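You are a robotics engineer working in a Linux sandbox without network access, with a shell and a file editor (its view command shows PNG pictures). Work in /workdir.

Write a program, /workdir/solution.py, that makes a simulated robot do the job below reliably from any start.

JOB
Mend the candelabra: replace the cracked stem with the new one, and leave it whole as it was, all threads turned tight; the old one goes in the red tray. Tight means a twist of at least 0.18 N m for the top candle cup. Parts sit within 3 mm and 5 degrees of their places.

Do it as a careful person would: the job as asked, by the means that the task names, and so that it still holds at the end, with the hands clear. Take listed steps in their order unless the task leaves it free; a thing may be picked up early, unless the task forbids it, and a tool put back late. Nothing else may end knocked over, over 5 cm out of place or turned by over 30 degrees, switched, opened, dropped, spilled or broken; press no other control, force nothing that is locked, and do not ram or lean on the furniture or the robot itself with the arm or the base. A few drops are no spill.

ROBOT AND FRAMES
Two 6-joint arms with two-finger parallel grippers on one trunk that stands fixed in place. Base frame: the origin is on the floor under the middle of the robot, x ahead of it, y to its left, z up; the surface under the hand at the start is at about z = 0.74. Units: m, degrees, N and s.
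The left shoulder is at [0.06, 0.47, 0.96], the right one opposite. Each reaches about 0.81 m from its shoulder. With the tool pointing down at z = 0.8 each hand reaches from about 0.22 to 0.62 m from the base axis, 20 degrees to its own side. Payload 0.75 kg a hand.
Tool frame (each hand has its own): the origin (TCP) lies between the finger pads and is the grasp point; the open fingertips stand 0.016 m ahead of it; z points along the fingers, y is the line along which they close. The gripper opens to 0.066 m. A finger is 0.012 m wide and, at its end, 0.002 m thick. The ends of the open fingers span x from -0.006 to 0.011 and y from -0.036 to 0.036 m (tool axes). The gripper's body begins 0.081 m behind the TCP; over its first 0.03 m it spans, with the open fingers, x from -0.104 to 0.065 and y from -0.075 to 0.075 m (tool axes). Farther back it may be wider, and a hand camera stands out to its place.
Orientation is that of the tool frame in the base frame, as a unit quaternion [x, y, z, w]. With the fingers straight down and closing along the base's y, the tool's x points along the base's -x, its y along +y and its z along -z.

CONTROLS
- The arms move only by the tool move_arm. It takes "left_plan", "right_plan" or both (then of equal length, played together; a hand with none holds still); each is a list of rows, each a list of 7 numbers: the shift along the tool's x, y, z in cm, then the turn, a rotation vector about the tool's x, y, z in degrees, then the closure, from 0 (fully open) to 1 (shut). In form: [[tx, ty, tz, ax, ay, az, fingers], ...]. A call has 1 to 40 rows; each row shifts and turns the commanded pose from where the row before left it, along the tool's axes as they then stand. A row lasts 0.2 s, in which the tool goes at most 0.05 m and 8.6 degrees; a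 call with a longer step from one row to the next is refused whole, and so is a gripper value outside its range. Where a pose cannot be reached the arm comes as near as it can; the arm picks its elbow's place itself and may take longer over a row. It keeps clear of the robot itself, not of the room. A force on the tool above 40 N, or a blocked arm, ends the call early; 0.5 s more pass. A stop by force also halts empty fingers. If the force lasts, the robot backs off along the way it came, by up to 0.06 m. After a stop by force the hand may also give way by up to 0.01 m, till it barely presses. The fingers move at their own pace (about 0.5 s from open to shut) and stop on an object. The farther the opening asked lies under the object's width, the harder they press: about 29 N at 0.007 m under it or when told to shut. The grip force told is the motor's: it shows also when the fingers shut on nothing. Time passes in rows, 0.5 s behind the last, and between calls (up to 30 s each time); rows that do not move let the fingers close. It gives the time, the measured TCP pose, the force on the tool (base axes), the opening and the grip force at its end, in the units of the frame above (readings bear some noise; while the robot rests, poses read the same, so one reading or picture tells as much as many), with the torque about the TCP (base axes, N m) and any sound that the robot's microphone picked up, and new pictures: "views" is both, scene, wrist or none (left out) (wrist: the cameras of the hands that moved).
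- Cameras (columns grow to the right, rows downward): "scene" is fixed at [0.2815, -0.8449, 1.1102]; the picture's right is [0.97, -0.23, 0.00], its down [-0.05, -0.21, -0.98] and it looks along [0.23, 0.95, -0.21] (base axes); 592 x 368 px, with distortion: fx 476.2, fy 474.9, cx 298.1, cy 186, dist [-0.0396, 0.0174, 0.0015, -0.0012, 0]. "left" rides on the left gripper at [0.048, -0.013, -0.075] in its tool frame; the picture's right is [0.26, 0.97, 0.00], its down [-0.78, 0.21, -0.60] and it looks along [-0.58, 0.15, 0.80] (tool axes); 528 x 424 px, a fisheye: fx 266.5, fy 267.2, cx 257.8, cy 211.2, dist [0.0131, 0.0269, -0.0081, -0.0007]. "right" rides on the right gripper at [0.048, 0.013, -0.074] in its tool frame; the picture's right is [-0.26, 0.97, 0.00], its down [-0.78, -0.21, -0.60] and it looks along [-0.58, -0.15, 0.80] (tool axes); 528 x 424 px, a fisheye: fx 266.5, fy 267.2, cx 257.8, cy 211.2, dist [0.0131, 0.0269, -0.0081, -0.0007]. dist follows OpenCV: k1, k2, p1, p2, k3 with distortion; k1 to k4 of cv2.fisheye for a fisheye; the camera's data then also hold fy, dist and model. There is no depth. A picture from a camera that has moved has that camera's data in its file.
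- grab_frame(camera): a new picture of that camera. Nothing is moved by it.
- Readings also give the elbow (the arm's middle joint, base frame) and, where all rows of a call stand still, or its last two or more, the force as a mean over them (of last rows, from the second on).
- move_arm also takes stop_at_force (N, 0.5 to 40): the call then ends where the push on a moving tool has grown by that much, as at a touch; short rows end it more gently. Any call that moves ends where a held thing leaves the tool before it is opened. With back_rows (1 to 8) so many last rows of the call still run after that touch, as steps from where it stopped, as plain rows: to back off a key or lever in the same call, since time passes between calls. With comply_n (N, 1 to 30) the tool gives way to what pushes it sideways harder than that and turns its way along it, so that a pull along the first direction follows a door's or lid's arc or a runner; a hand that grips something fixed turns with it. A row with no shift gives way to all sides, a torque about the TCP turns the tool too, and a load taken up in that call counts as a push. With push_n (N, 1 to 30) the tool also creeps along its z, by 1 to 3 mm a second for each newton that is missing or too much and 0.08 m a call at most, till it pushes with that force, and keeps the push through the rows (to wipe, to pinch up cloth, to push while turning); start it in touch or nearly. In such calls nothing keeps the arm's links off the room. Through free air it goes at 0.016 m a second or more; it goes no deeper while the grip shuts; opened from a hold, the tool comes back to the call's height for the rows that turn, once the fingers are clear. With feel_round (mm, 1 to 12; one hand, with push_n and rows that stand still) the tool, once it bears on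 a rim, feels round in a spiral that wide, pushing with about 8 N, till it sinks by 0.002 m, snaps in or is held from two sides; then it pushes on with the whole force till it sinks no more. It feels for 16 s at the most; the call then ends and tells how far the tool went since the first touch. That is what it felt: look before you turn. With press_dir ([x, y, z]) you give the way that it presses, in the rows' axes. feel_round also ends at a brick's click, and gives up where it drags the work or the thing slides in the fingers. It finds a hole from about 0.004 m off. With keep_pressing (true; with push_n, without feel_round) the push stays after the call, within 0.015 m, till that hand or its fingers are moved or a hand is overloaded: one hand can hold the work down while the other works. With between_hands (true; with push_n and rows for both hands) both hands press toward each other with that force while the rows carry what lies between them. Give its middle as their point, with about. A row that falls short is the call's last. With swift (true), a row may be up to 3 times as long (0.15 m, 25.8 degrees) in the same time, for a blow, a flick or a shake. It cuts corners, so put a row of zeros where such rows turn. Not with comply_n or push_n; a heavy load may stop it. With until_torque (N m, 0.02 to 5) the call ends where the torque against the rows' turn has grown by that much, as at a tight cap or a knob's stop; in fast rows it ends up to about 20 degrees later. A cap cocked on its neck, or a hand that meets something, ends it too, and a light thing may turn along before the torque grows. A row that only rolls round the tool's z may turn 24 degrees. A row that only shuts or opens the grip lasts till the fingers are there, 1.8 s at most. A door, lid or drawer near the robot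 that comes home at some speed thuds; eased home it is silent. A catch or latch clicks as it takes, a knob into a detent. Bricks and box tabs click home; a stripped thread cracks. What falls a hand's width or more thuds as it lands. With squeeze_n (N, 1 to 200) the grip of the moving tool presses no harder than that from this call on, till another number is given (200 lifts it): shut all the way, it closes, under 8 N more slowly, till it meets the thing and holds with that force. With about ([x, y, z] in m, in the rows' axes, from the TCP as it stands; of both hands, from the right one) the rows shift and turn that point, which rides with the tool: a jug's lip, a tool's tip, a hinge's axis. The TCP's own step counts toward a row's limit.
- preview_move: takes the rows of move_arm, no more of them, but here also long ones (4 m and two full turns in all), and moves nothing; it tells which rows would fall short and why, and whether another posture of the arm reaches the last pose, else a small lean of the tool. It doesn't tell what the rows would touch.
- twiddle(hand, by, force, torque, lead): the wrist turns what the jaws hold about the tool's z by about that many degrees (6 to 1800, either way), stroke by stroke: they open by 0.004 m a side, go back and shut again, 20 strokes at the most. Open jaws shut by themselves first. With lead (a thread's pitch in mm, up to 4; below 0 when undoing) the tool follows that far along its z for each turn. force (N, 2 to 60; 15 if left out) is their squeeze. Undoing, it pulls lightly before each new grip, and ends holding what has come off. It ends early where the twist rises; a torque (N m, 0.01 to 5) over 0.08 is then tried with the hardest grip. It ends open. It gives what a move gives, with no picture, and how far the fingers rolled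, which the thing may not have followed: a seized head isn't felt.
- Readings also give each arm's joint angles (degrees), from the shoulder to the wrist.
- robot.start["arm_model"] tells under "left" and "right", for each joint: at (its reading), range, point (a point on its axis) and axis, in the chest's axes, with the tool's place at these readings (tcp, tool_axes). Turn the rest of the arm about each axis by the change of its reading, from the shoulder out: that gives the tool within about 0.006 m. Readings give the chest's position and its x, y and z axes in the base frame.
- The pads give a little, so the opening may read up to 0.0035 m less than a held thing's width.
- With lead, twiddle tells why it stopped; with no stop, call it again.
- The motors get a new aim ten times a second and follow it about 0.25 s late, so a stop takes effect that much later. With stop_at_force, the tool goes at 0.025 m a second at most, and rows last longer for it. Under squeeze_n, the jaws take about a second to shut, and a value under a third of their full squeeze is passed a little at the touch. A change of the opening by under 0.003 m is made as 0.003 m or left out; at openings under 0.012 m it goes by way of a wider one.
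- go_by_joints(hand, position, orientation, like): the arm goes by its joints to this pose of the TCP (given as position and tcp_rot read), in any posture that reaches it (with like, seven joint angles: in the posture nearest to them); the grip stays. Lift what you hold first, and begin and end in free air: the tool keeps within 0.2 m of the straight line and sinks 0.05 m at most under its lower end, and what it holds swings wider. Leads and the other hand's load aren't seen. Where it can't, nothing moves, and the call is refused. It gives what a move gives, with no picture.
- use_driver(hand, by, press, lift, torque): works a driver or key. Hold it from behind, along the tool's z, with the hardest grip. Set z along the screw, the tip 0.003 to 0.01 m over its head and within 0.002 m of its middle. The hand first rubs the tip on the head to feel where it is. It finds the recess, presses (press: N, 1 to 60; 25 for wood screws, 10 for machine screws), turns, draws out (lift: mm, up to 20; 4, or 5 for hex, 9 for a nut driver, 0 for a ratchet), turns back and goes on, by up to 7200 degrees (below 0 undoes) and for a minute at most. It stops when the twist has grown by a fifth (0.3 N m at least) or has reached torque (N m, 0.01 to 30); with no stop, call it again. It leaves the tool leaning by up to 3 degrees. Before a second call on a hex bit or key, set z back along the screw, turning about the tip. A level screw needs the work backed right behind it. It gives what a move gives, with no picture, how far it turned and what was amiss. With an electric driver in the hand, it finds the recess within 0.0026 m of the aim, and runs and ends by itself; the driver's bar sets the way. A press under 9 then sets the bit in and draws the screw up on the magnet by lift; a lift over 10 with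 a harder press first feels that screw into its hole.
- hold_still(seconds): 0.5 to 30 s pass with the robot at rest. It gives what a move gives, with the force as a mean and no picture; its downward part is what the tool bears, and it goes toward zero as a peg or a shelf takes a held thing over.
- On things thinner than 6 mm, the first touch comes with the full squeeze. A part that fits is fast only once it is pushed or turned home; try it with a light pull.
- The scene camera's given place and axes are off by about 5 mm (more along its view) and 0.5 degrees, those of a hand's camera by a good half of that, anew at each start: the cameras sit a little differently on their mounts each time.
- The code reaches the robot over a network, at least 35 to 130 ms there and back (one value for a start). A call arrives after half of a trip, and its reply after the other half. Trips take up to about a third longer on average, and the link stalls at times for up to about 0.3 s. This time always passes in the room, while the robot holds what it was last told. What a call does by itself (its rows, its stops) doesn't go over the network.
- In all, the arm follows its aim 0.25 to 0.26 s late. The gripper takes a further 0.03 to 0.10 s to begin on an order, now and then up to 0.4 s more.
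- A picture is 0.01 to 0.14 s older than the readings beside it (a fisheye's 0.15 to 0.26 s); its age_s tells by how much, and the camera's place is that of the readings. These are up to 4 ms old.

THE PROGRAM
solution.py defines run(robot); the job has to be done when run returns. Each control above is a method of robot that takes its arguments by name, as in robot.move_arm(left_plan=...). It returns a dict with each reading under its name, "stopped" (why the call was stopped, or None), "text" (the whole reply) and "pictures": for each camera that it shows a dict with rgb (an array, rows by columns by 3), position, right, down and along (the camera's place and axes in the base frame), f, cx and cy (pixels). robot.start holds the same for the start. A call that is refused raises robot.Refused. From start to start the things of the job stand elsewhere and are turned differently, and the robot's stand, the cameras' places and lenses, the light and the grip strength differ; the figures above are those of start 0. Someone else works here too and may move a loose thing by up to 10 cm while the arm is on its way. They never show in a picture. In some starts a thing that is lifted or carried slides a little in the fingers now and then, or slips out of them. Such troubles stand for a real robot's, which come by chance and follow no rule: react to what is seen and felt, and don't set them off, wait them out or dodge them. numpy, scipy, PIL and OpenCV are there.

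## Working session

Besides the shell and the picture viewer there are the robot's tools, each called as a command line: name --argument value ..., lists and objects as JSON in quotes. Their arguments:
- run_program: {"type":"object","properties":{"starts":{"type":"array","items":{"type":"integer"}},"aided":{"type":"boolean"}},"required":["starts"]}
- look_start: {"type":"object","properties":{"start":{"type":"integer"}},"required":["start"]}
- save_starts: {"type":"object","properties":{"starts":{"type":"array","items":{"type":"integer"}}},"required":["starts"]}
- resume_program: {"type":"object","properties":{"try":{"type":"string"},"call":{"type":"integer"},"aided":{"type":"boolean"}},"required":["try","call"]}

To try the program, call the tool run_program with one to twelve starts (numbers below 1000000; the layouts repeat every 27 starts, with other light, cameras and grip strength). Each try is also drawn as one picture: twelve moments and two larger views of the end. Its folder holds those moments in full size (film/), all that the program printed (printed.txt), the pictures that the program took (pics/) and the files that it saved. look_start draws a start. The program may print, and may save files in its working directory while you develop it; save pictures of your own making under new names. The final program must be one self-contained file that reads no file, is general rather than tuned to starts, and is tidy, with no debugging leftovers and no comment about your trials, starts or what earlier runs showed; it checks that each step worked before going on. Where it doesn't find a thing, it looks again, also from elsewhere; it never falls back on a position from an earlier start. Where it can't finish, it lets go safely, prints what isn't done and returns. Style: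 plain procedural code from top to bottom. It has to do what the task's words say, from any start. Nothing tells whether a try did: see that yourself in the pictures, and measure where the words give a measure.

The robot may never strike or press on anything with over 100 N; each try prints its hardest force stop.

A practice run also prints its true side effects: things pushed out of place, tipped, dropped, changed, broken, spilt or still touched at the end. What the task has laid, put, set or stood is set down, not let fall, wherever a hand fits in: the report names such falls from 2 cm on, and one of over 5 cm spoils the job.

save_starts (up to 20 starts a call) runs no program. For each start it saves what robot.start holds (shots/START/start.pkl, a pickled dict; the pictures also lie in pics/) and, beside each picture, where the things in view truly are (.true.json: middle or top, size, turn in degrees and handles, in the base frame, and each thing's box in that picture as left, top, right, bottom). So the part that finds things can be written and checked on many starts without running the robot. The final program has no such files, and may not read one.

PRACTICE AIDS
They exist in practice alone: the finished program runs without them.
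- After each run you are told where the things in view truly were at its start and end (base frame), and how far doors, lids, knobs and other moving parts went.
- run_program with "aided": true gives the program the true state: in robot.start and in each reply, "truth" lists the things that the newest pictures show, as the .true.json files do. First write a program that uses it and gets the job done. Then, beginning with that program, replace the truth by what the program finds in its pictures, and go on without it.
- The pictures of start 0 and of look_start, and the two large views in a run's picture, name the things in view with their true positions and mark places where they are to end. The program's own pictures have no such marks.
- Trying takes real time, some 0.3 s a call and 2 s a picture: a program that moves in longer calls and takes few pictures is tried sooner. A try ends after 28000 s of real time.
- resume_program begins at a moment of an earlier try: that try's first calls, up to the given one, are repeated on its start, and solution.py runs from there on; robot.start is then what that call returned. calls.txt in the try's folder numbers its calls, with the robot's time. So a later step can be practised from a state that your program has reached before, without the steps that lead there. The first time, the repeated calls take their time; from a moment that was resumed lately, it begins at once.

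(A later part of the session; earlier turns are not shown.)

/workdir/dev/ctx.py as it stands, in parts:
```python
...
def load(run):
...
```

```bash
cd /workdir; python3 dev/fits.py 031_start86 4 0.55 174 175 260 177 265 284 285 287; python3 - <<'E'
import pickle
L=pickle.load(open('/workdir/runs/026_start98/log.pkl','rb'))
P=[e for e in L if e[0]=='preview_move']
seen=set()
for e in P:
    t=e[2]['text'][:40]
    if t not in seen: seen.add(t); print(e[1], e[2]['text'][:400])
E
```

```text
{'left_plan': [[12.590953892860366, 22.498838871160157, -26.762603339858043, -50.17480523251769, 1.2433253461736835, -22.56772256806979, 0.0], [0.36252311481466004, -0.0, 0.16904730469627974, 0.0, 0.0, 0.0, 0.0], [0.36252311481466004, -0.0, 0.16904730469627974, 0.0, 0.0, 0.0, 0.0], [0.36252311481466004, -0.0, 0.16904730469627974, 0.0, 0.0, 0.0, 0.0], [0.36252311481466004, -0.0, 0.16904730469627974, 0.0, 0.0, 0.0, 0.0], [0.36252311481466004, -0.0, 0.16904730469627974, 0.0, 0.0, 0.0, 0.0], [0.36252311481466004, -0.0, 0.16904730469627974, 0.0, 0.0, 0.0, 0.0], [0.36252311481466004, -0.0, 0.16904730469627974, 0.0, 0.0, 0.0, 0.0], [0.36252311481466004, -0.0, 0.16904730469627974, 0.0, 0.0, 0.0, 0.0], [0.36252311481466004, -0.0, 0.16904730469627974, 0.0, 0.0, 0.0, 0.0], [0.36252311481466004, -0.0, 0.16904730469627974, 0.0, 0.0, 0.0, 0.0], [0.36252311481466004, -0.0, 0.16904730469627974, 0.0, 0.0, 0.0, 0.0], [0.36252311481466004, -0.0, 0.16904730469627974, 0.0, 0.0, 0.0, 0.0], [0.36252311481466004, -0.0, 0.16904730469627974, 0.0, 0.0, 0.0, 0.0], [0.36252311481466004, -0.0, 0.16904730469627974, 0.0, 0.0, 0.0, 0.0], [0.36252311481466004, -0.0, 0.16904730469627974, 0.0, 0.0, 0.0, 0.0], [0.36252311481466004, -0.0, 0.16904730469627974, 0.0, 0.0, 0.0, 0.0], [0.36252311481466004, -0.0, 0.16904730469627974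, 0.0, 0.0, 0.0, 0.0], [0.36252311481466004, -0.0, 0.16904730469627974, 0.0, 0.0, 0.0, 0.0], [0.36252311481466004, -0.0, 0.16904730469627974, 0.0, 0.0, 0.0, 0.0], [0.36252311481466004, -0.0, 0.16904730469627974, 0.0, 0.0, 0.0, 0.0], [0.36252311481466004, -0.0, 0.16904730469627974, 0.0, 0.0, 0.0, 0.0], [0.36252311481466004, -0.0, 0.16904730469627974, 0.0, 0.0, 0.0, 0.0], [0.36252311481466004, -0.0, 0.16904730469627974, 0.0, 0.0, 0.0, 0.0], [0.36252311481466004, -0.0, 0.16904730469627974, 0.0, 0.0, 0.0, 0.0], [0.36252311481466004, -0.0, 0.16904730469627974, 0.0, 0.0, 0.0, 0.0], [0.36252311481466004, -0.0, 0.16904730469627974, 0.0, 0.0, 0.0, 0.0], [0.36252311481466004, -0.0, 0.16904730469627974, 0.0, 0.0, 0.0, 0.0], [0.36252311481466004, -0.0, 0.16904730469627974, 0.0, 0.0, 0.0, 0.0], [0.36252311481466004, -0.0, 0.16904730469627974, 0.0, 0.0, 0.0, 0.0], [0.36252311481466004, -0.0, 0.16904730469627974, 0.0, 0.0, 0.0, 0.0], [0.36252311481466004, -0.0, 0.16904730469627974, 0.0, 0.0, 0.0, 0.0], [0.36252311481466004, -0.0, 0.16904730469627974, 0.0, 0.0, 0.0, 0.0]]} left hand would fall short: row 13, 14, 15, 16, 17, 18, 19, 20, 21, 22, 23, 24, 25, 26, 27, 28, 29, 30, 31, 32, 33 (row 13: the arm would meet the robot's body; short by 0.004 m and 0.0 degrees; no clear posture reaches the last pose from here; it does with the tool turned by [-9.0, 21.0, -19.0] degrees about the base axes)
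{'left_plan': [[12.244822146290213, 23.727794320395603, -25.975290620660143, -50.17480523251769, 1.2433253461736835, -22.56772256806979, 0.0], [0.36252311481466004, -0.0, 0.16904730469627974, 0.0, 0.0, 0.0, 0.0], [0.36252311481466004, -0.0, 0.16904730469627974, 0.0, 0.0, 0.0, 0.0], [0.36252311481466004, -0.0, 0.16904730469627974, 0.0, 0.0, 0.0, 0.0], [0.36252311481466004, -0.0, 0.16904730469627974, 0.0, 0.0, 0.0, 0.0], [0.36252311481466004, -0.0, 0.16904730469627974, 0.0, 0.0, 0.0, 0.0], [0.36252311481466004, -0.0, 0.16904730469627974, 0.0, 0.0, 0.0, 0.0], [0.36252311481466004, -0.0, 0.16904730469627974, 0.0, 0.0, 0.0, 0.0], [0.36252311481466004, -0.0, 0.16904730469627974, 0.0, 0.0, 0.0, 0.0], [0.36252311481466004, -0.0, 0.16904730469627974, 0.0, 0.0, 0.0, 0.0], [0.36252311481466004, -0.0, 0.16904730469627974, 0.0, 0.0, 0.0, 0.0], [0.36252311481466004, -0.0, 0.16904730469627974, 0.0, 0.0, 0.0, 0.0], [0.36252311481466004, -0.0, 0.16904730469627974, 0.0, 0.0, 0.0, 0.0], [0.36252311481466004, -0.0, 0.16904730469627974, 0.0, 0.0, 0.0, 0.0], [0.36252311481466004, -0.0, 0.16904730469627974, 0.0, 0.0, 0.0, 0.0], [0.36252311481466004, -0.0, 0.16904730469627974, 0.0, 0.0, 0.0, 0.0], [0.36252311481466004, -0.0, 0.16904730469627974, 0.0, 0.0, 0.0, 0.0], [0.36252311481466004, -0.0, 0.16904730469627974, 0.0, 0.0, 0.0, 0.0], [0.36252311481466004, -0.0, 0.16904730469627974, 0.0, 0.0, 0.0, 0.0], [0.36252311481466004, -0.0, 0.16904730469627974, 0.0, 0.0, 0.0, 0.0], [0.36252311481466004, -0.0, 0.16904730469627974, 0.0, 0.0, 0.0, 0.0], [0.36252311481466004, -0.0, 0.16904730469627974, 0.0, 0.0, 0.0, 0.0], [0.36252311481466004, -0.0, 0.16904730469627974, 0.0, 0.0, 0.0, 0.0], [0.36252311481466004, -0.0, 0.16904730469627974, 0.0, 0.0, 0.0, 0.0], [0.36252311481466004, -0.0, 0.16904730469627974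, 0.0, 0.0, 0.0, 0.0], [0.36252311481466004, -0.0, 0.16904730469627974, 0.0, 0.0, 0.0, 0.0], [0.36252311481466004, -0.0, 0.16904730469627974, 0.0, 0.0, 0.0, 0.0], [0.36252311481466004, -0.0, 0.16904730469627974, 0.0, 0.0, 0.0, 0.0], [0.36252311481466004, -0.0, 0.16904730469627974, 0.0, 0.0, 0.0, 0.0], [0.36252311481466004, -0.0, 0.16904730469627974, 0.0, 0.0, 0.0, 0.0], [0.36252311481466004, -0.0, 0.16904730469627974, 0.0, 0.0, 0.0, 0.0], [0.36252311481466004, -0.0, 0.16904730469627974, 0.0, 0.0, 0.0, 0.0], [0.36252311481466004, -0.0, 0.16904730469627974, 0.0, 0.0, 0.0, 0.0]]} left hand would fall short: row 16, 17, 18, 19, 20, 21, 22, 23, 24, 25, 26, 27, 28, 29, 30, 31, 32, 33 (row 16: the arm would meet the robot's body; short by 0.004 m and 0.0 degrees; no clear posture reaches the last pose from here; it does with the tool turned by [0.0, 15.0, 0.0] degrees about the base axes)
{'left_plan': [[11.898690399720056, 24.956749769631053, -25.187977901462244, -50.17480523251769, 1.2433253461736835, -22.56772256806979, 0.0], [0.36252311481466004, -0.0, 0.16904730469627974, 0.0, 0.0, 0.0, 0.0], [0.36252311481466004, -0.0, 0.16904730469627974, 0.0, 0.0, 0.0, 0.0], [0.36252311481466004, -0.0, 0.16904730469627974, 0.0, 0.0, 0.0, 0.0], [0.36252311481466004, -0.0, 0.16904730469627974, 0.0, 0.0, 0.0, 0.0], [0.36252311481466004, -0.0, 0.16904730469627974, 0.0, 0.0, 0.0, 0.0], [0.36252311481466004, -0.0, 0.16904730469627974, 0.0, 0.0, 0.0, 0.0], [0.36252311481466004, -0.0, 0.16904730469627974, 0.0, 0.0, 0.0, 0.0], [0.36252311481466004, -0.0, 0.16904730469627974, 0.0, 0.0, 0.0, 0.0], [0.36252311481466004, -0.0, 0.16904730469627974, 0.0, 0.0, 0.0, 0.0], [0.36252311481466004, -0.0, 0.16904730469627974, 0.0, 0.0, 0.0, 0.0], [0.36252311481466004, -0.0, 0.16904730469627974, 0.0, 0.0, 0.0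, 0.0], [0.36252311481466004, -0.0, 0.16904730469627974, 0.0, 0.0, 0.0, 0.0], [0.36252311481466004, -0.0, 0.16904730469627974, 0.0, 0.0, 0.0, 0.0], [0.36252311481466004, -0.0, 0.16904730469627974, 0.0, 0.0, 0.0, 0.0], [0.36252311481466004, -0.0, 0.16904730469627974, 0.0, 0.0, 0.0, 0.0], [0.36252311481466004, -0.0, 0.16904730469627974, 0.0, 0.0, 0.0, 0.0], [0.36252311481466004, -0.0, 0.16904730469627974, 0.0, 0.0, 0.0, 0.0], [0.36252311481466004, -0.0, 0.16904730469627974, 0.0, 0.0, 0.0, 0.0], [0.36252311481466004, -0.0, 0.16904730469627974, 0.0, 0.0, 0.0, 0.0], [0.36252311481466004, -0.0, 0.16904730469627974, 0.0, 0.0, 0.0, 0.0], [0.36252311481466004, -0.0, 0.16904730469627974, 0.0, 0.0, 0.0, 0.0], [0.36252311481466004, -0.0, 0.16904730469627974, 0.0, 0.0, 0.0, 0.0], [0.36252311481466004, -0.0, 0.16904730469627974, 0.0, 0.0, 0.0, 0.0], [0.36252311481466004, -0.0, 0.16904730469627974, 0.0, 0.0, 0.0, 0.0], [0.36252311481466004, -0.0, 0.16904730469627974, 0.0, 0.0, 0.0, 0.0], [0.36252311481466004, -0.0, 0.16904730469627974, 0.0, 0.0, 0.0, 0.0], [0.36252311481466004, -0.0, 0.16904730469627974, 0.0, 0.0, 0.0, 0.0], [0.36252311481466004, -0.0, 0.16904730469627974, 0.0, 0.0, 0.0, 0.0], [0.36252311481466004, -0.0, 0.16904730469627974, 0.0, 0.0, 0.0, 0.0], [0.36252311481466004, -0.0, 0.16904730469627974, 0.0, 0.0, 0.0, 0.0], [0.36252311481466004, -0.0, 0.16904730469627974, 0.0, 0.0, 0.0, 0.0], [0.36252311481466004, -0.0, 0.16904730469627974, 0.0, 0.0, 0.0, 0.0]]} left hand would fall short: row 22, 23, 24, 25, 26, 27, 28, 29, 30, 31, 32, 33 (row 22: the arm would meet the robot's body; short by 0.005 m and 0.0 degrees; no clear posture reaches the last pose from here; it does with the tool turned by [-4.0, 11.0, -10.0] degrees about the base axes)
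{'left_plan': [[9.840132492553147, 15.844069016550465, -20.442028377587377, -31.948479019664898, 1.3239860544129196, -14.332673464849076, 0.0], [0.36252311481466004, -0.0, 0.16904730469627974, 0.0, 0.0, 0.0, 0.0], [0.36252311481466004, -0.0, 0.16904730469627974, 0.0, 0.0, 0.0, 0.0], [0.36252311481466004, -0.0, 0.16904730469627974, 0.0, 0.0, 0.0, 0.0], [0.36252311481466004, -0.0, 0.16904730469627974, 0.0, 0.0, 0.0, 0.0], [0.36252311481466004, -0.0, 0.16904730469627974, 0.0, 0.0, 0.0, 0.0], [0.36252311481466004, -0.0, 0.16904730469627974, 0.0, 0.0, 0.0, 0.0], [0.36252311481466004, -0.0, 0.16904730469627974, 0.0, 0.0, 0.0, 0.0], [0.36252311481466004, -0.0, 0.16904730469627974, 0.0, 0.0, 0.0, 0.0], [0.36252311481466004, -0.0, 0.16904730469627974, 0.0, 0.0, 0.0, 0.0], [0.36252311481466004, -0.0, 0.16904730469627974, 0.0, 0.0, 0.0, 0.0], [0.36252311481466004, -0.0, 0.16904730469627974, 0.0, 0.0, 0.0, 0.0], [0.36252311481466004, -0.0, 0.16904730469627974, 0.0, 0.0, 0.0, 0.0], [0.36252311481466004, -0.0, 0.16904730469627974, 0.0, 0.0, 0.0, 0.0], [0.36252311481466004, -0.0, 0.16904730469627974, 0.0, 0.0, 0.0, 0.0], [0.36252311481466004, -0.0, 0.16904730469627974, 0.0, 0.0, 0.0, 0.0], [0.36252311481466004, -0.0, 0.16904730469627974, 0.0, 0.0, 0.0, 0.0], [0.36252311481466004, -0.0, 0.16904730469627974, 0.0, 0.0, 0.0, 0.0], [0.36252311481466004, -0.0, 0.16904730469627974, 0.0, 0.0, 0.0, 0.0], [0.36252311481466004, -0.0, 0.16904730469627974, 0.0, 0.0, 0.0, 0.0], [0.36252311481466004, -0.0, 0.16904730469627974, 0.0, 0.0, 0.0, 0.0], [0.36252311481466004, -0.0, 0.16904730469627974, 0.0, 0.0, 0.0, 0.0], [0.36252311481466004, -0.0, 0.16904730469627974, 0.0, 0.0, 0.0, 0.0], [0.36252311481466004, -0.0, 0.16904730469627974, 0.0, 0.0, 0.0, 0.0], [0.36252311481466004, -0.0, 0.16904730469627974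, 0.0, 0.0, 0.0, 0.0], [0.36252311481466004, -0.0, 0.16904730469627974, 0.0, 0.0, 0.0, 0.0], [0.36252311481466004, -0.0, 0.16904730469627974, 0.0, 0.0, 0.0, 0.0], [0.36252311481466004, -0.0, 0.16904730469627974, 0.0, 0.0, 0.0, 0.0], [0.36252311481466004, -0.0, 0.16904730469627974, 0.0, 0.0, 0.0, 0.0], [0.36252311481466004, -0.0, 0.16904730469627974, 0.0, 0.0, 0.0, 0.0], [0.36252311481466004, -0.0, 0.16904730469627974, 0.0, 0.0, 0.0, 0.0], [0.36252311481466004, -0.0, 0.16904730469627974, 0.0, 0.0, 0.0, 0.0], [0.36252311481466004, -0.0, 0.16904730469627974, 0.0, 0.0, 0.0, 0.0]]} left hand would fall short: row 14, 15, 16, 17, 18, 19, 20, 21, 22, 23, 24, 25, 26, 27, 28, 29, 30, 31, 32, 33 (row 14: the arm would meet the robot's body; short by 0.007 m and 0.0 degrees; no clear posture reaches the last pose from here; it does with the tool turned by [-12.0, 4.0, -27.0] degrees about the base axes)
{'left_plan': [[8.265726131267757, 18.591852101788188, -16.849878890508744, -31.948479019664898, 1.3239860544129178, -14.33267346484908, 0.0], [0.36252311481466004, -0.0, 0.16904730469627974, 0.0, 0.0, 0.0, 0.0], [0.36252311481466004, -0.0, 0.16904730469627974, 0.0, 0.0, 0.0, 0.0], [0.36252311481466004, -0.0, 0.16904730469627974, 0.0, 0.0, 0.0, 0.0], [0.36252311481466004, -0.0, 0.16904730469627974, 0.0, 0.0, 0.0, 0.0], [0.36252311481466004, -0.0, 0.16904730469627974, 0.0, 0.0, 0.0, 0.0], [0.36252311481466004, -0.0, 0.16904730469627974, 0.0, 0.0, 0.0, 0.0], [0.36252311481466004, -0.0, 0.16904730469627974, 0.0, 0.0, 0.0, 0.0], [0.36252311481466004, -0.0, 0.16904730469627974, 0.0, 0.0, 0.0, 0.0], [0.36252311481466004, -0.0, 0.16904730469627974, 0.0, 0.0, 0.0, 0.0], [0.36252311481466004, -0.0, 0.16904730469627974, 0.0, 0.0, 0.0, 0.0], [0.36252311481466004, -0.0, 0.16904730469627974, 0.0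, 0.0, 0.0, 0.0], [0.36252311481466004, -0.0, 0.16904730469627974, 0.0, 0.0, 0.0, 0.0], [0.36252311481466004, -0.0, 0.16904730469627974, 0.0, 0.0, 0.0, 0.0], [0.36252311481466004, -0.0, 0.16904730469627974, 0.0, 0.0, 0.0, 0.0], [0.36252311481466004, -0.0, 0.16904730469627974, 0.0, 0.0, 0.0, 0.0], [0.36252311481466004, -0.0, 0.16904730469627974, 0.0, 0.0, 0.0, 0.0], [0.36252311481466004, -0.0, 0.16904730469627974, 0.0, 0.0, 0.0, 0.0], [0.36252311481466004, -0.0, 0.16904730469627974, 0.0, 0.0, 0.0, 0.0], [0.36252311481466004, -0.0, 0.16904730469627974, 0.0, 0.0, 0.0, 0.0], [0.36252311481466004, -0.0, 0.16904730469627974, 0.0, 0.0, 0.0, 0.0], [0.36252311481466004, -0.0, 0.16904730469627974, 0.0, 0.0, 0.0, 0.0], [0.36252311481466004, -0.0, 0.16904730469627974, 0.0, 0.0, 0.0, 0.0], [0.36252311481466004, -0.0, 0.16904730469627974, 0.0, 0.0, 0.0, 0.0], [0.36252311481466004, -0.0, 0.16904730469627974, 0.0, 0.0, 0.0, 0.0], [0.36252311481466004, -0.0, 0.16904730469627974, 0.0, 0.0, 0.0, 0.0], [0.36252311481466004, -0.0, 0.16904730469627974, 0.0, 0.0, 0.0, 0.0], [0.36252311481466004, -0.0, 0.16904730469627974, 0.0, 0.0, 0.0, 0.0], [0.36252311481466004, -0.0, 0.16904730469627974, 0.0, 0.0, 0.0, 0.0], [0.36252311481466004, -0.0, 0.16904730469627974, 0.0, 0.0, 0.0, 0.0], [0.36252311481466004, -0.0, 0.16904730469627974, 0.0, 0.0, 0.0, 0.0], [0.36252311481466004, -0.0, 0.16904730469627974, 0.0, 0.0, 0.0, 0.0], [0.36252311481466004, -0.0, 0.16904730469627974, 0.0, 0.0, 0.0, 0.0]]} every row is in reach
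{'left_plan': [[7.6690121463464695, 10.204926515980905, -15.451938503710824, -18.278184349482782, 1.3650782532467889, -8.157493427708818, 0.0], [0.36252311481466004, -0.0, 0.16904730469627974, 0.0, 0.0, 0.0, 0.0], [0.36252311481466004, -0.0, 0.16904730469627974, 0.0, 0.0, 0.0, 0.0], [0.36252311481466004, -0.0, 0.16904730469627974, 0.0, 0.0, 0.0, 0.0], [0.36252311481466004, -0.0, 0.16904730469627974, 0.0, 0.0, 0.0, 0.0], [0.36252311481466004, -0.0, 0.16904730469627974, 0.0, 0.0, 0.0, 0.0], [0.36252311481466004, -0.0, 0.16904730469627974, 0.0, 0.0, 0.0, 0.0], [0.36252311481466004, -0.0, 0.16904730469627974, 0.0, 0.0, 0.0, 0.0], [0.36252311481466004, -0.0, 0.16904730469627974, 0.0, 0.0, 0.0, 0.0], [0.36252311481466004, -0.0, 0.16904730469627974, 0.0, 0.0, 0.0, 0.0], [0.36252311481466004, -0.0, 0.16904730469627974, 0.0, 0.0, 0.0, 0.0], [0.36252311481466004, -0.0, 0.16904730469627974, 0.0, 0.0, 0.0, 0.0], [0.36252311481466004, -0.0, 0.16904730469627974, 0.0, 0.0, 0.0, 0.0], [0.36252311481466004, -0.0, 0.16904730469627974, 0.0, 0.0, 0.0, 0.0], [0.36252311481466004, -0.0, 0.16904730469627974, 0.0, 0.0, 0.0, 0.0], [0.36252311481466004, -0.0, 0.16904730469627974, 0.0, 0.0, 0.0, 0.0], [0.36252311481466004, -0.0, 0.16904730469627974, 0.0, 0.0, 0.0, 0.0], [0.36252311481466004, -0.0, 0.16904730469627974, 0.0, 0.0, 0.0, 0.0], [0.36252311481466004, -0.0, 0.16904730469627974, 0.0, 0.0, 0.0, 0.0], [0.36252311481466004, -0.0, 0.16904730469627974, 0.0, 0.0, 0.0, 0.0], [0.36252311481466004, -0.0, 0.16904730469627974, 0.0, 0.0, 0.0, 0.0], [0.36252311481466004, -0.0, 0.16904730469627974, 0.0, 0.0, 0.0, 0.0], [0.36252311481466004, -0.0, 0.16904730469627974, 0.0, 0.0, 0.0, 0.0], [0.36252311481466004, -0.0, 0.16904730469627974, 0.0, 0.0, 0.0, 0.0], [0.36252311481466004, -0.0, 0.16904730469627974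, 0.0, 0.0, 0.0, 0.0], [0.36252311481466004, -0.0, 0.16904730469627974, 0.0, 0.0, 0.0, 0.0], [0.36252311481466004, -0.0, 0.16904730469627974, 0.0, 0.0, 0.0, 0.0], [0.36252311481466004, -0.0, 0.16904730469627974, 0.0, 0.0, 0.0, 0.0], [0.36252311481466004, -0.0, 0.16904730469627974, 0.0, 0.0, 0.0, 0.0], [0.36252311481466004, -0.0, 0.16904730469627974, 0.0, 0.0, 0.0, 0.0], [0.36252311481466004, -0.0, 0.16904730469627974, 0.0, 0.0, 0.0, 0.0], [0.36252311481466004, -0.0, 0.16904730469627974, 0.0, 0.0, 0.0, 0.0], [0.36252311481466004, -0.0, 0.16904730469627974, 0.0, 0.0, 0.0, 0.0]]} left hand would fall short: row 18, 19, 20, 21, 22, 23, 24, 25, 26, 27, 28, 29, 30, 31, 32, 33 (row 18: the arm would meet the robot's body; short by 0.006 m and 0.0 degrees; no clear posture reaches the last pose from here; it does with the tool turned by [2.0, 11.0, -10.0] degrees about the base axes)
< truncated lines 7-16 >
..., 0.16904730469627974, 0.0, 0.0, 0.0, 0.0], [0.36252311481466004, -0.0, 0.16904730469627974, 0.0, 0.0, 0.0, 0.0], [0.36252311481466004, -0.0, 0.16904730469627974, 0.0, 0.0, 0.0, 0.0], [0.36252311481466004, -0.0, 0.16904730469627974, 0.0, 0.0, 0.0, 0.0], [0.36252311481466004, -0.0, 0.16904730469627974, 0.0, 0.0, 0.0, 0.0], [0.36252311481466004, -0.0, 0.16904730469627974, 0.0, 0.0, 0.0, 0.0], [0.36252311481466004, -0.0, 0.16904730469627974, 0.0, 0.0, 0.0, 0.0]]} left hand would fall short: row 19, 20, 21, 22, 23, 24, 25, 26, 27, 28, 29, 30, 31, 32, 33 (row 19: the arm would meet the robot's body; short by 0.005 m and 0.0 degrees; no clear posture reaches the last pose from here; it does with the tool turned by [-5.0, 12.0, -27.0] degrees about the base axes)
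{'left_plan': [[-3.439552940771487, -12.927855027748976, 10.05778642377289, 11.798017641635838, 1.3988836185116105, 5.424651414369123, 0.0], [0.36252311481466004, -0.0, 0.16904730469627974, 0.0, 0.0, 0.0, 0.0], [0.36252311481466004, -0.0, 0.16904730469627974, 0.0, 0.0, 0.0, 0.0], [0.36252311481466004, -0.0, 0.16904730469627974, 0.0, 0.0, 0.0, 0.0], [0.36252311481466004, -0.0, 0.16904730469627974, 0.0, 0.0, 0.0, 0.0], [0.36252311481466004, -0.0, 0.16904730469627974, 0.0, 0.0, 0.0, 0.0], [0.36252311481466004, -0.0, 0.16904730469627974, 0.0, 0.0, 0.0, 0.0], [0.36252311481466004, -0.0, 0.16904730469627974, 0.0, 0.0, 0.0, 0.0], [0.36252311481466004, -0.0, 0.16904730469627974, 0.0, 0.0, 0.0, 0.0], [0.36252311481466004, -0.0, 0.16904730469627974, 0.0, 0.0, 0.0, 0.0], [0.36252311481466004, -0.0, 0.16904730469627974, 0.0, 0.0, 0.0, 0.0], [0.36252311481466004, -0.0, 0.16904730469627974, 0.0, 0.0, 0.0, 0.0], [0.36252311481466004, -0.0, 0.16904730469627974, 0.0, 0.0, 0.0, 0.0], [0.36252311481466004, -0.0, 0.16904730469627974, 0.0, 0.0, 0.0, 0.0], [0.36252311481466004, -0.0, 0.16904730469627974, 0.0, 0.0, 0.0, 0.0], [0.36252311481466004, -0.0, 0.16904730469627974, 0.0, 0.0, 0.0, 0.0], [0.36252311481466004, -0.0, 0.16904730469627974, 0.0, 0.0, 0.0, 0.0], [0.36252311481466004, -0.0, 0.16904730469627974, 0.0, 0.0, 0.0, 0.0], [0.36252311481466004, -0.0, 0.16904730469627974, 0.0, 0.0, 0.0, 0.0], [0.36252311481466004, -0.0, 0.16904730469627974, 0.0, 0.0, 0.0, 0.0], [0.36252311481466004, -0.0, 0.16904730469627974, 0.0, 0.0, 0.0, 0.0], [0.36252311481466004, -0.0, 0.16904730469627974, 0.0, 0.0, 0.0, 0.0], [0.36252311481466004, -0.0, 0.16904730469627974, 0.0, 0.0, 0.0, 0.0], [0.36252311481466004, -0.0, 0.16904730469627974, 0.0, 0.0, 0.0, 0.0], [0.36252311481466004, -0.0, 0.16904730469627974, 0.0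, 0.0, 0.0, 0.0], [0.36252311481466004, -0.0, 0.16904730469627974, 0.0, 0.0, 0.0, 0.0], [0.36252311481466004, -0.0, 0.16904730469627974, 0.0, 0.0, 0.0, 0.0], [0.36252311481466004, -0.0, 0.16904730469627974, 0.0, 0.0, 0.0, 0.0], [0.36252311481466004, -0.0, 0.16904730469627974, 0.0, 0.0, 0.0, 0.0], [0.36252311481466004, -0.0, 0.16904730469627974, 0.0, 0.0, 0.0, 0.0], [0.36252311481466004, -0.0, 0.16904730469627974, 0.0, 0.0, 0.0, 0.0], [0.36252311481466004, -0.0, 0.16904730469627974, 0.0, 0.0, 0.0, 0.0], [0.36252311481466004, -0.0, 0.16904730469627974, 0.0, 0.0, 0.0, 0.0]]} left hand would fall short: row 21, 22, 23, 24, 25, 26, 27, 28, 29, 30, 31, 32, 33 (row 21: the arm would meet the robot's body; short by 0.006 m and 0.0 degrees; no clear posture reaches the last pose from here; it does with the tool turned by [-2.0, 6.0, -14.0] degrees about the base axes)
{'left_plan': [[12.244822146290213, 23.727794320395603, -25.975290620660143, -48.742808274547066, 7.696622314865283, -25.609384180529, 0.0], [0.33921923846257046, -0.0, 0.21196770569328194, 0.0, 0.0, 0.0, 0.0], [0.33921923846257046, -0.0, 0.21196770569328194, 0.0, 0.0, 0.0, 0.0], [0.33921923846257046, -0.0, 0.21196770569328194, 0.0, 0.0, 0.0, 0.0], [0.33921923846257046, -0.0, 0.21196770569328194, 0.0, 0.0, 0.0, 0.0], [0.33921923846257046, -0.0, 0.21196770569328194, 0.0, 0.0, 0.0, 0.0], [0.33921923846257046, -0.0, 0.21196770569328194, 0.0, 0.0, 0.0, 0.0], [0.33921923846257046, -0.0, 0.21196770569328194, 0.0, 0.0, 0.0, 0.0], [0.33921923846257046, -0.0, 0.21196770569328194, 0.0, 0.0, 0.0, 0.0], [0.33921923846257046, -0.0, 0.21196770569328194, 0.0, 0.0, 0.0, 0.0], [0.33921923846257046, -0.0, 0.21196770569328194, 0.0, 0.0, 0.0, 0.0], [0.33921923846257046, -0.0, 0.21196770569328194, 0.0, 0.0, 0.0, 0.0], [0.33921923846257046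, -0.0, 0.21196770569328194, 0.0, 0.0, 0.0, 0.0], [0.33921923846257046, -0.0, 0.21196770569328194, 0.0, 0.0, 0.0, 0.0], [0.33921923846257046, -0.0, 0.21196770569328194, 0.0, 0.0, 0.0, 0.0], [0.33921923846257046, -0.0, 0.21196770569328194, 0.0, 0.0, 0.0, 0.0], [0.33921923846257046, -0.0, 0.21196770569328194, 0.0, 0.0, 0.0, 0.0], [0.33921923846257046, -0.0, 0.21196770569328194, 0.0, 0.0, 0.0, 0.0], [0.33921923846257046, -0.0, 0.21196770569328194, 0.0, 0.0, 0.0, 0.0], [0.33921923846257046, -0.0, 0.21196770569328194, 0.0, 0.0, 0.0, 0.0], [0.33921923846257046, -0.0, 0.21196770569328194, 0.0, 0.0, 0.0, 0.0], [0.33921923846257046, -0.0, 0.21196770569328194, 0.0, 0.0, 0.0, 0.0], [0.33921923846257046, -0.0, 0.21196770569328194, 0.0, 0.0, 0.0, 0.0], [0.33921923846257046, -0.0, 0.21196770569328194, 0.0, 0.0, 0.0, 0.0], [0.33921923846257046, -0.0, 0.21196770569328194, 0.0, 0.0, 0.0, 0.0], [0.33921923846257046, -0.0, 0.21196770569328194, 0.0, 0.0, 0.0, 0.0], [0.33921923846257046, -0.0, 0.21196770569328194, 0.0, 0.0, 0.0, 0.0], [0.33921923846257046, -0.0, 0.21196770569328194, 0.0, 0.0, 0.0, 0.0], [0.33921923846257046, -0.0, 0.21196770569328194, 0.0, 0.0, 0.0, 0.0], [0.33921923846257046, -0.0, 0.21196770569328194, 0.0, 0.0, 0.0, 0.0], [0.33921923846257046, -0.0, 0.21196770569328194, 0.0, 0.0, 0.0, 0.0], [0.33921923846257046, -0.0, 0.21196770569328194, 0.0, 0.0, 0.0, 0.0], [0.33921923846257046, -0.0, 0.21196770569328194, 0.0, 0.0, 0.0, 0.0]]} left hand would fall short: row 25, 26, 27, 28, 29, 30, 31, 32, 33 (row 25: the arm would meet the robot's body; short by 0.003 m and 0.0 degrees; no clear posture reaches the last pose from here; it does with the tool turned by [-6.0, 11.0, -9.0] degrees about the base axes)
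{'left_plan': [[9.04872934230158, 8.951423959147768, -18.604354587969034, -17.761358037939935, 8.293685743437653, -9.266100484018985, 0.0], [0.33921923846257046, -0.0, 0.21196770569328194, 0.0, 0.0, 0.0, 0.0], [0.33921923846257046, -0.0, 0.21196770569328194, 0.0, 0.0, 0.0, 0.0], [0.33921923846257046, -0.0, 0.21196770569328194, 0.0, 0.0, 0.0, 0.0], [0.33921923846257046, -0.0, 0.21196770569328194, 0.0, 0.0, 0.0, 0.0], [0.33921923846257046, -0.0, 0.21196770569328194, 0.0, 0.0, 0.0, 0.0], [0.33921923846257046, -0.0, 0.21196770569328194, 0.0, 0.0, 0.0, 0.0], [0.33921923846257046, -0.0, 0.21196770569328194, 0.0, 0.0, 0.0, 0.0], [0.33921923846257046, -0.0, 0.21196770569328194, 0.0, 0.0, 0.0, 0.0], [0.33921923846257046, -0.0, 0.21196770569328194, 0.0, 0.0, 0.0, 0.0], [0.33921923846257046, -0.0, 0.21196770569328194, 0.0, 0.0, 0.0, 0.0], [0.33921923846257046, -0.0, 0.21196770569328194, 0.0, 0.0, 0.0, 0.0], [0.33921923846257046, -0.0, 0.21196770569328194, 0.0, 0.0, 0.0, 0.0], [0.33921923846257046, -0.0, 0.21196770569328194, 0.0, 0.0, 0.0, 0.0], [0.33921923846257046, -0.0, 0.21196770569328194, 0.0, 0.0, 0.0, 0.0], [0.33921923846257046, -0.0, 0.21196770569328194, 0.0, 0.0, 0.0, 0.0], [0.33921923846257046, -0.0, 0.21196770569328194, 0.0, 0.0, 0.0, 0.0], [0.33921923846257046, -0.0, 0.21196770569328194, 0.0, 0.0, 0.0, 0.0], [0.33921923846257046, -0.0, 0.21196770569328194, 0.0, 0.0, 0.0, 0.0], [0.33921923846257046, -0.0, 0.21196770569328194, 0.0, 0.0, 0.0, 0.0], [0.33921923846257046, -0.0, 0.21196770569328194, 0.0, 0.0, 0.0, 0.0], [0.33921923846257046, -0.0, 0.21196770569328194, 0.0, 0.0, 0.0, 0.0], [0.33921923846257046, -0.0, 0.21196770569328194, 0.0, 0.0, 0.0, 0.0], [0.33921923846257046, -0.0, 0.21196770569328194, 0.0, 0.0, 0.0, 0.0], [0.33921923846257046, -0.0, 0.21196770569328194, 0.0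, 0.0, 0.0, 0.0], [0.33921923846257046, -0.0, 0.21196770569328194, 0.0, 0.0, 0.0, 0.0], [0.33921923846257046, -0.0, 0.21196770569328194, 0.0, 0.0, 0.0, 0.0], [0.33921923846257046, -0.0, 0.21196770569328194, 0.0, 0.0, 0.0, 0.0], [0.33921923846257046, -0.0, 0.21196770569328194, 0.0, 0.0, 0.0, 0.0], [0.33921923846257046, -0.0, 0.21196770569328194, 0.0, 0.0, 0.0, 0.0], [0.33921923846257046, -0.0, 0.21196770569328194, 0.0, 0.0, 0.0, 0.0], [0.33921923846257046, -0.0, 0.21196770569328194, 0.0, 0.0, 0.0, 0.0], [0.33921923846257046, -0.0, 0.21196770569328194, 0.0, 0.0, 0.0, 0.0]]} left hand would fall short: row 15, 16, 17, 18, 19, 20, 21, 22, 23, 24, 25, 26, 27, 28, 29, 30, 31, 32, 33 (row 15: the arm would meet the robot's body; short by 0.006 m and 0.0 degrees; no clear posture reaches the last pose from here; it does with the tool turned by [3.0, 24.0, -18.0] degrees about the base axes)
{'left_plan': [[7.6690121463464695, 10.204926515980905, -15.451938503710824, -17.761358037939935, 8.293685743437653, -9.266100484018985, 0.0], [0.33921923846257046, -0.0, 0.21196770569328194, 0.0, 0.0, 0.0, 0.0], [0.33921923846257046, -0.0, 0.21196770569328194, 0.0, 0.0, 0.0, 0.0], [0.33921923846257046, -0.0, 0.21196770569328194, 0.0, 0.0, 0.0, 0.0], [0.33921923846257046, -0.0, 0.21196770569328194, 0.0, 0.0, 0.0, 0.0], [0.33921923846257046, -0.0, 0.21196770569328194, 0.0, 0.0, 0.0, 0.0], [0.33921923846257046, -0.0, 0.21196770569328194, 0.0, 0.0, 0.0, 0.0], [0.33921923846257046, -0.0, 0.21196770569328194, 0.0, 0.0, 0.0, 0.0], [0.33921923846257046, -0.0, 0.21196770569328194, 0.0, 0.0, 0.0, 0.0], [0.33921923846257046, -0.0, 0.21196770569328194, 0.0, 0.0, 0.0, 0.0], [0.33921923846257046, -0.0, 0.21196770569328194, 0.0, 0.0, 0.0, 0.0], [0.33921923846257046, -0.0, 0.21196770569328194, 0.0, 0.0, 0.0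, 0.0], [0.33921923846257046, -0.0, 0.21196770569328194, 0.0, 0.0, 0.0, 0.0], [0.33921923846257046, -0.0, 0.21196770569328194, 0.0, 0.0, 0.0, 0.0], [0.33921923846257046, -0.0, 0.21196770569328194, 0.0, 0.0, 0.0, 0.0], [0.33921923846257046, -0.0, 0.21196770569328194, 0.0, 0.0, 0.0, 0.0], [0.33921923846257046, -0.0, 0.21196770569328194, 0.0, 0.0, 0.0, 0.0], [0.33921923846257046, -0.0, 0.21196770569328194, 0.0, 0.0, 0.0, 0.0], [0.33921923846257046, -0.0, 0.21196770569328194, 0.0, 0.0, 0.0, 0.0], [0.33921923846257046, -0.0, 0.21196770569328194, 0.0, 0.0, 0.0, 0.0], [0.33921923846257046, -0.0, 0.21196770569328194, 0.0, 0.0, 0.0, 0.0], [0.33921923846257046, -0.0, 0.21196770569328194, 0.0, 0.0, 0.0, 0.0], [0.33921923846257046, -0.0, 0.21196770569328194, 0.0, 0.0, 0.0, 0.0], [0.33921923846257046, -0.0, 0.21196770569328194, 0.0, 0.0, 0.0, 0.0], [0.33921923846257046, -0.0, 0.21196770569328194, 0.0, 0.0, 0.0, 0.0], [0.33921923846257046, -0.0, 0.21196770569328194, 0.0, 0.0, 0.0, 0.0], [0.33921923846257046, -0.0, 0.21196770569328194, 0.0, 0.0, 0.0, 0.0], [0.33921923846257046, -0.0, 0.21196770569328194, 0.0, 0.0, 0.0, 0.0], [0.33921923846257046, -0.0, 0.21196770569328194, 0.0, 0.0, 0.0, 0.0], [0.33921923846257046, -0.0, 0.21196770569328194, 0.0, 0.0, 0.0, 0.0], [0.33921923846257046, -0.0, 0.21196770569328194, 0.0, 0.0, 0.0, 0.0], [0.33921923846257046, -0.0, 0.21196770569328194, 0.0, 0.0, 0.0, 0.0], [0.33921923846257046, -0.0, 0.21196770569328194, 0.0, 0.0, 0.0, 0.0]]} left hand would fall short: row 27, 28, 29, 30, 31, 32, 33 (row 27: the arm would meet the robot's body; short by 0.004 m and 0.0 degrees; no clear posture reaches the last pose from here; it does with the tool turned by [-7.0, 5.0, -13.0] degrees about the base axes)
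{'left_plan': [[-3.439552940771487, -12.927855027748976, 10.05778642377289, 11.454791802421294, 8.368871106522807, 6.140116927158403, 0.0], [0.33921923846257046, -0.0, 0.21196770569328194, 0.0, 0.0, 0.0, 0.0], [0.33921923846257046, -0.0, 0.21196770569328194, 0.0, 0.0, 0.0, 0.0], [0.33921923846257046, -0.0, 0.21196770569328194, 0.0, 0.0, 0.0, 0.0], [0.33921923846257046, -0.0, 0.21196770569328194, 0.0, 0.0, 0.0, 0.0], [0.33921923846257046, -0.0, 0.21196770569328194, 0.0, 0.0, 0.0, 0.0], [0.33921923846257046, -0.0, 0.21196770569328194, 0.0, 0.0, 0.0, 0.0], [0.33921923846257046, -0.0, 0.21196770569328194, 0.0, 0.0, 0.0, 0.0], [0.33921923846257046, -0.0, 0.21196770569328194, 0.0, 0.0, 0.0, 0.0], [0.33921923846257046, -0.0, 0.21196770569328194, 0.0, 0.0, 0.0, 0.0], [0.33921923846257046, -0.0, 0.21196770569328194, 0.0, 0.0, 0.0, 0.0], [0.33921923846257046, -0.0, 0.21196770569328194, 0.0, 0.0, 0.0, 0.0], [0.33921923846257046, -0.0, 0.21196770569328194, 0.0, 0.0, 0.0, 0.0], [0.33921923846257046, -0.0, 0.21196770569328194, 0.0, 0.0, 0.0, 0.0], [0.33921923846257046, -0.0, 0.21196770569328194, 0.0, 0.0, 0.0, 0.0], [0.33921923846257046, -0.0, 0.21196770569328194, 0.0, 0.0, 0.0, 0.0], [0.33921923846257046, -0.0, 0.21196770569328194, 0.0, 0.0, 0.0, 0.0], [0.33921923846257046, -0.0, 0.21196770569328194, 0.0, 0.0, 0.0, 0.0], [0.33921923846257046, -0.0, 0.21196770569328194, 0.0, 0.0, 0.0, 0.0], [0.33921923846257046, -0.0, 0.21196770569328194, 0.0, 0.0, 0.0, 0.0], [0.33921923846257046, -0.0, 0.21196770569328194, 0.0, 0.0, 0.0, 0.0], [0.33921923846257046, -0.0, 0.21196770569328194, 0.0, 0.0, 0.0, 0.0], [0.33921923846257046, -0.0, 0.21196770569328194, 0.0, 0.0, 0.0, 0.0], [0.33921923846257046, -0.0, 0.21196770569328194, 0.0, 0.0, 0.0, 0.0], [0.33921923846257046, -0.0, 0.21196770569328194, 0.0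, 0.0, 0.0, 0.0], [0.33921923846257046, -0.0, 0.21196770569328194, 0.0, 0.0, 0.0, 0.0], [0.33921923846257046, -0.0, 0.21196770569328194, 0.0, 0.0, 0.0, 0.0], [0.33921923846257046, -0.0, 0.21196770569328194, 0.0, 0.0, 0.0, 0.0], [0.33921923846257046, -0.0, 0.21196770569328194, 0.0, 0.0, 0.0, 0.0], [0.33921923846257046, -0.0, 0.21196770569328194, 0.0, 0.0, 0.0, 0.0], [0.33921923846257046, -0.0, 0.21196770569328194, 0.0, 0.0, 0.0, 0.0], [0.33921923846257046, -0.0, 0.21196770569328194, 0.0, 0.0, 0.0, 0.0], [0.33921923846257046, -0.0, 0.21196770569328194, 0.0, 0.0, 0.0, 0.0]]} left hand would fall short: row 23, 24, 25, 26, 27, 28, 29, 30, 31, 32, 33 (row 23: the arm would meet the robot's body; short by 0.004 m and 0.0 degrees; no clear posture reaches the last pose from here; it does with the tool turned by [-3.0, 7.0, -13.0] degrees about the base axes)
```

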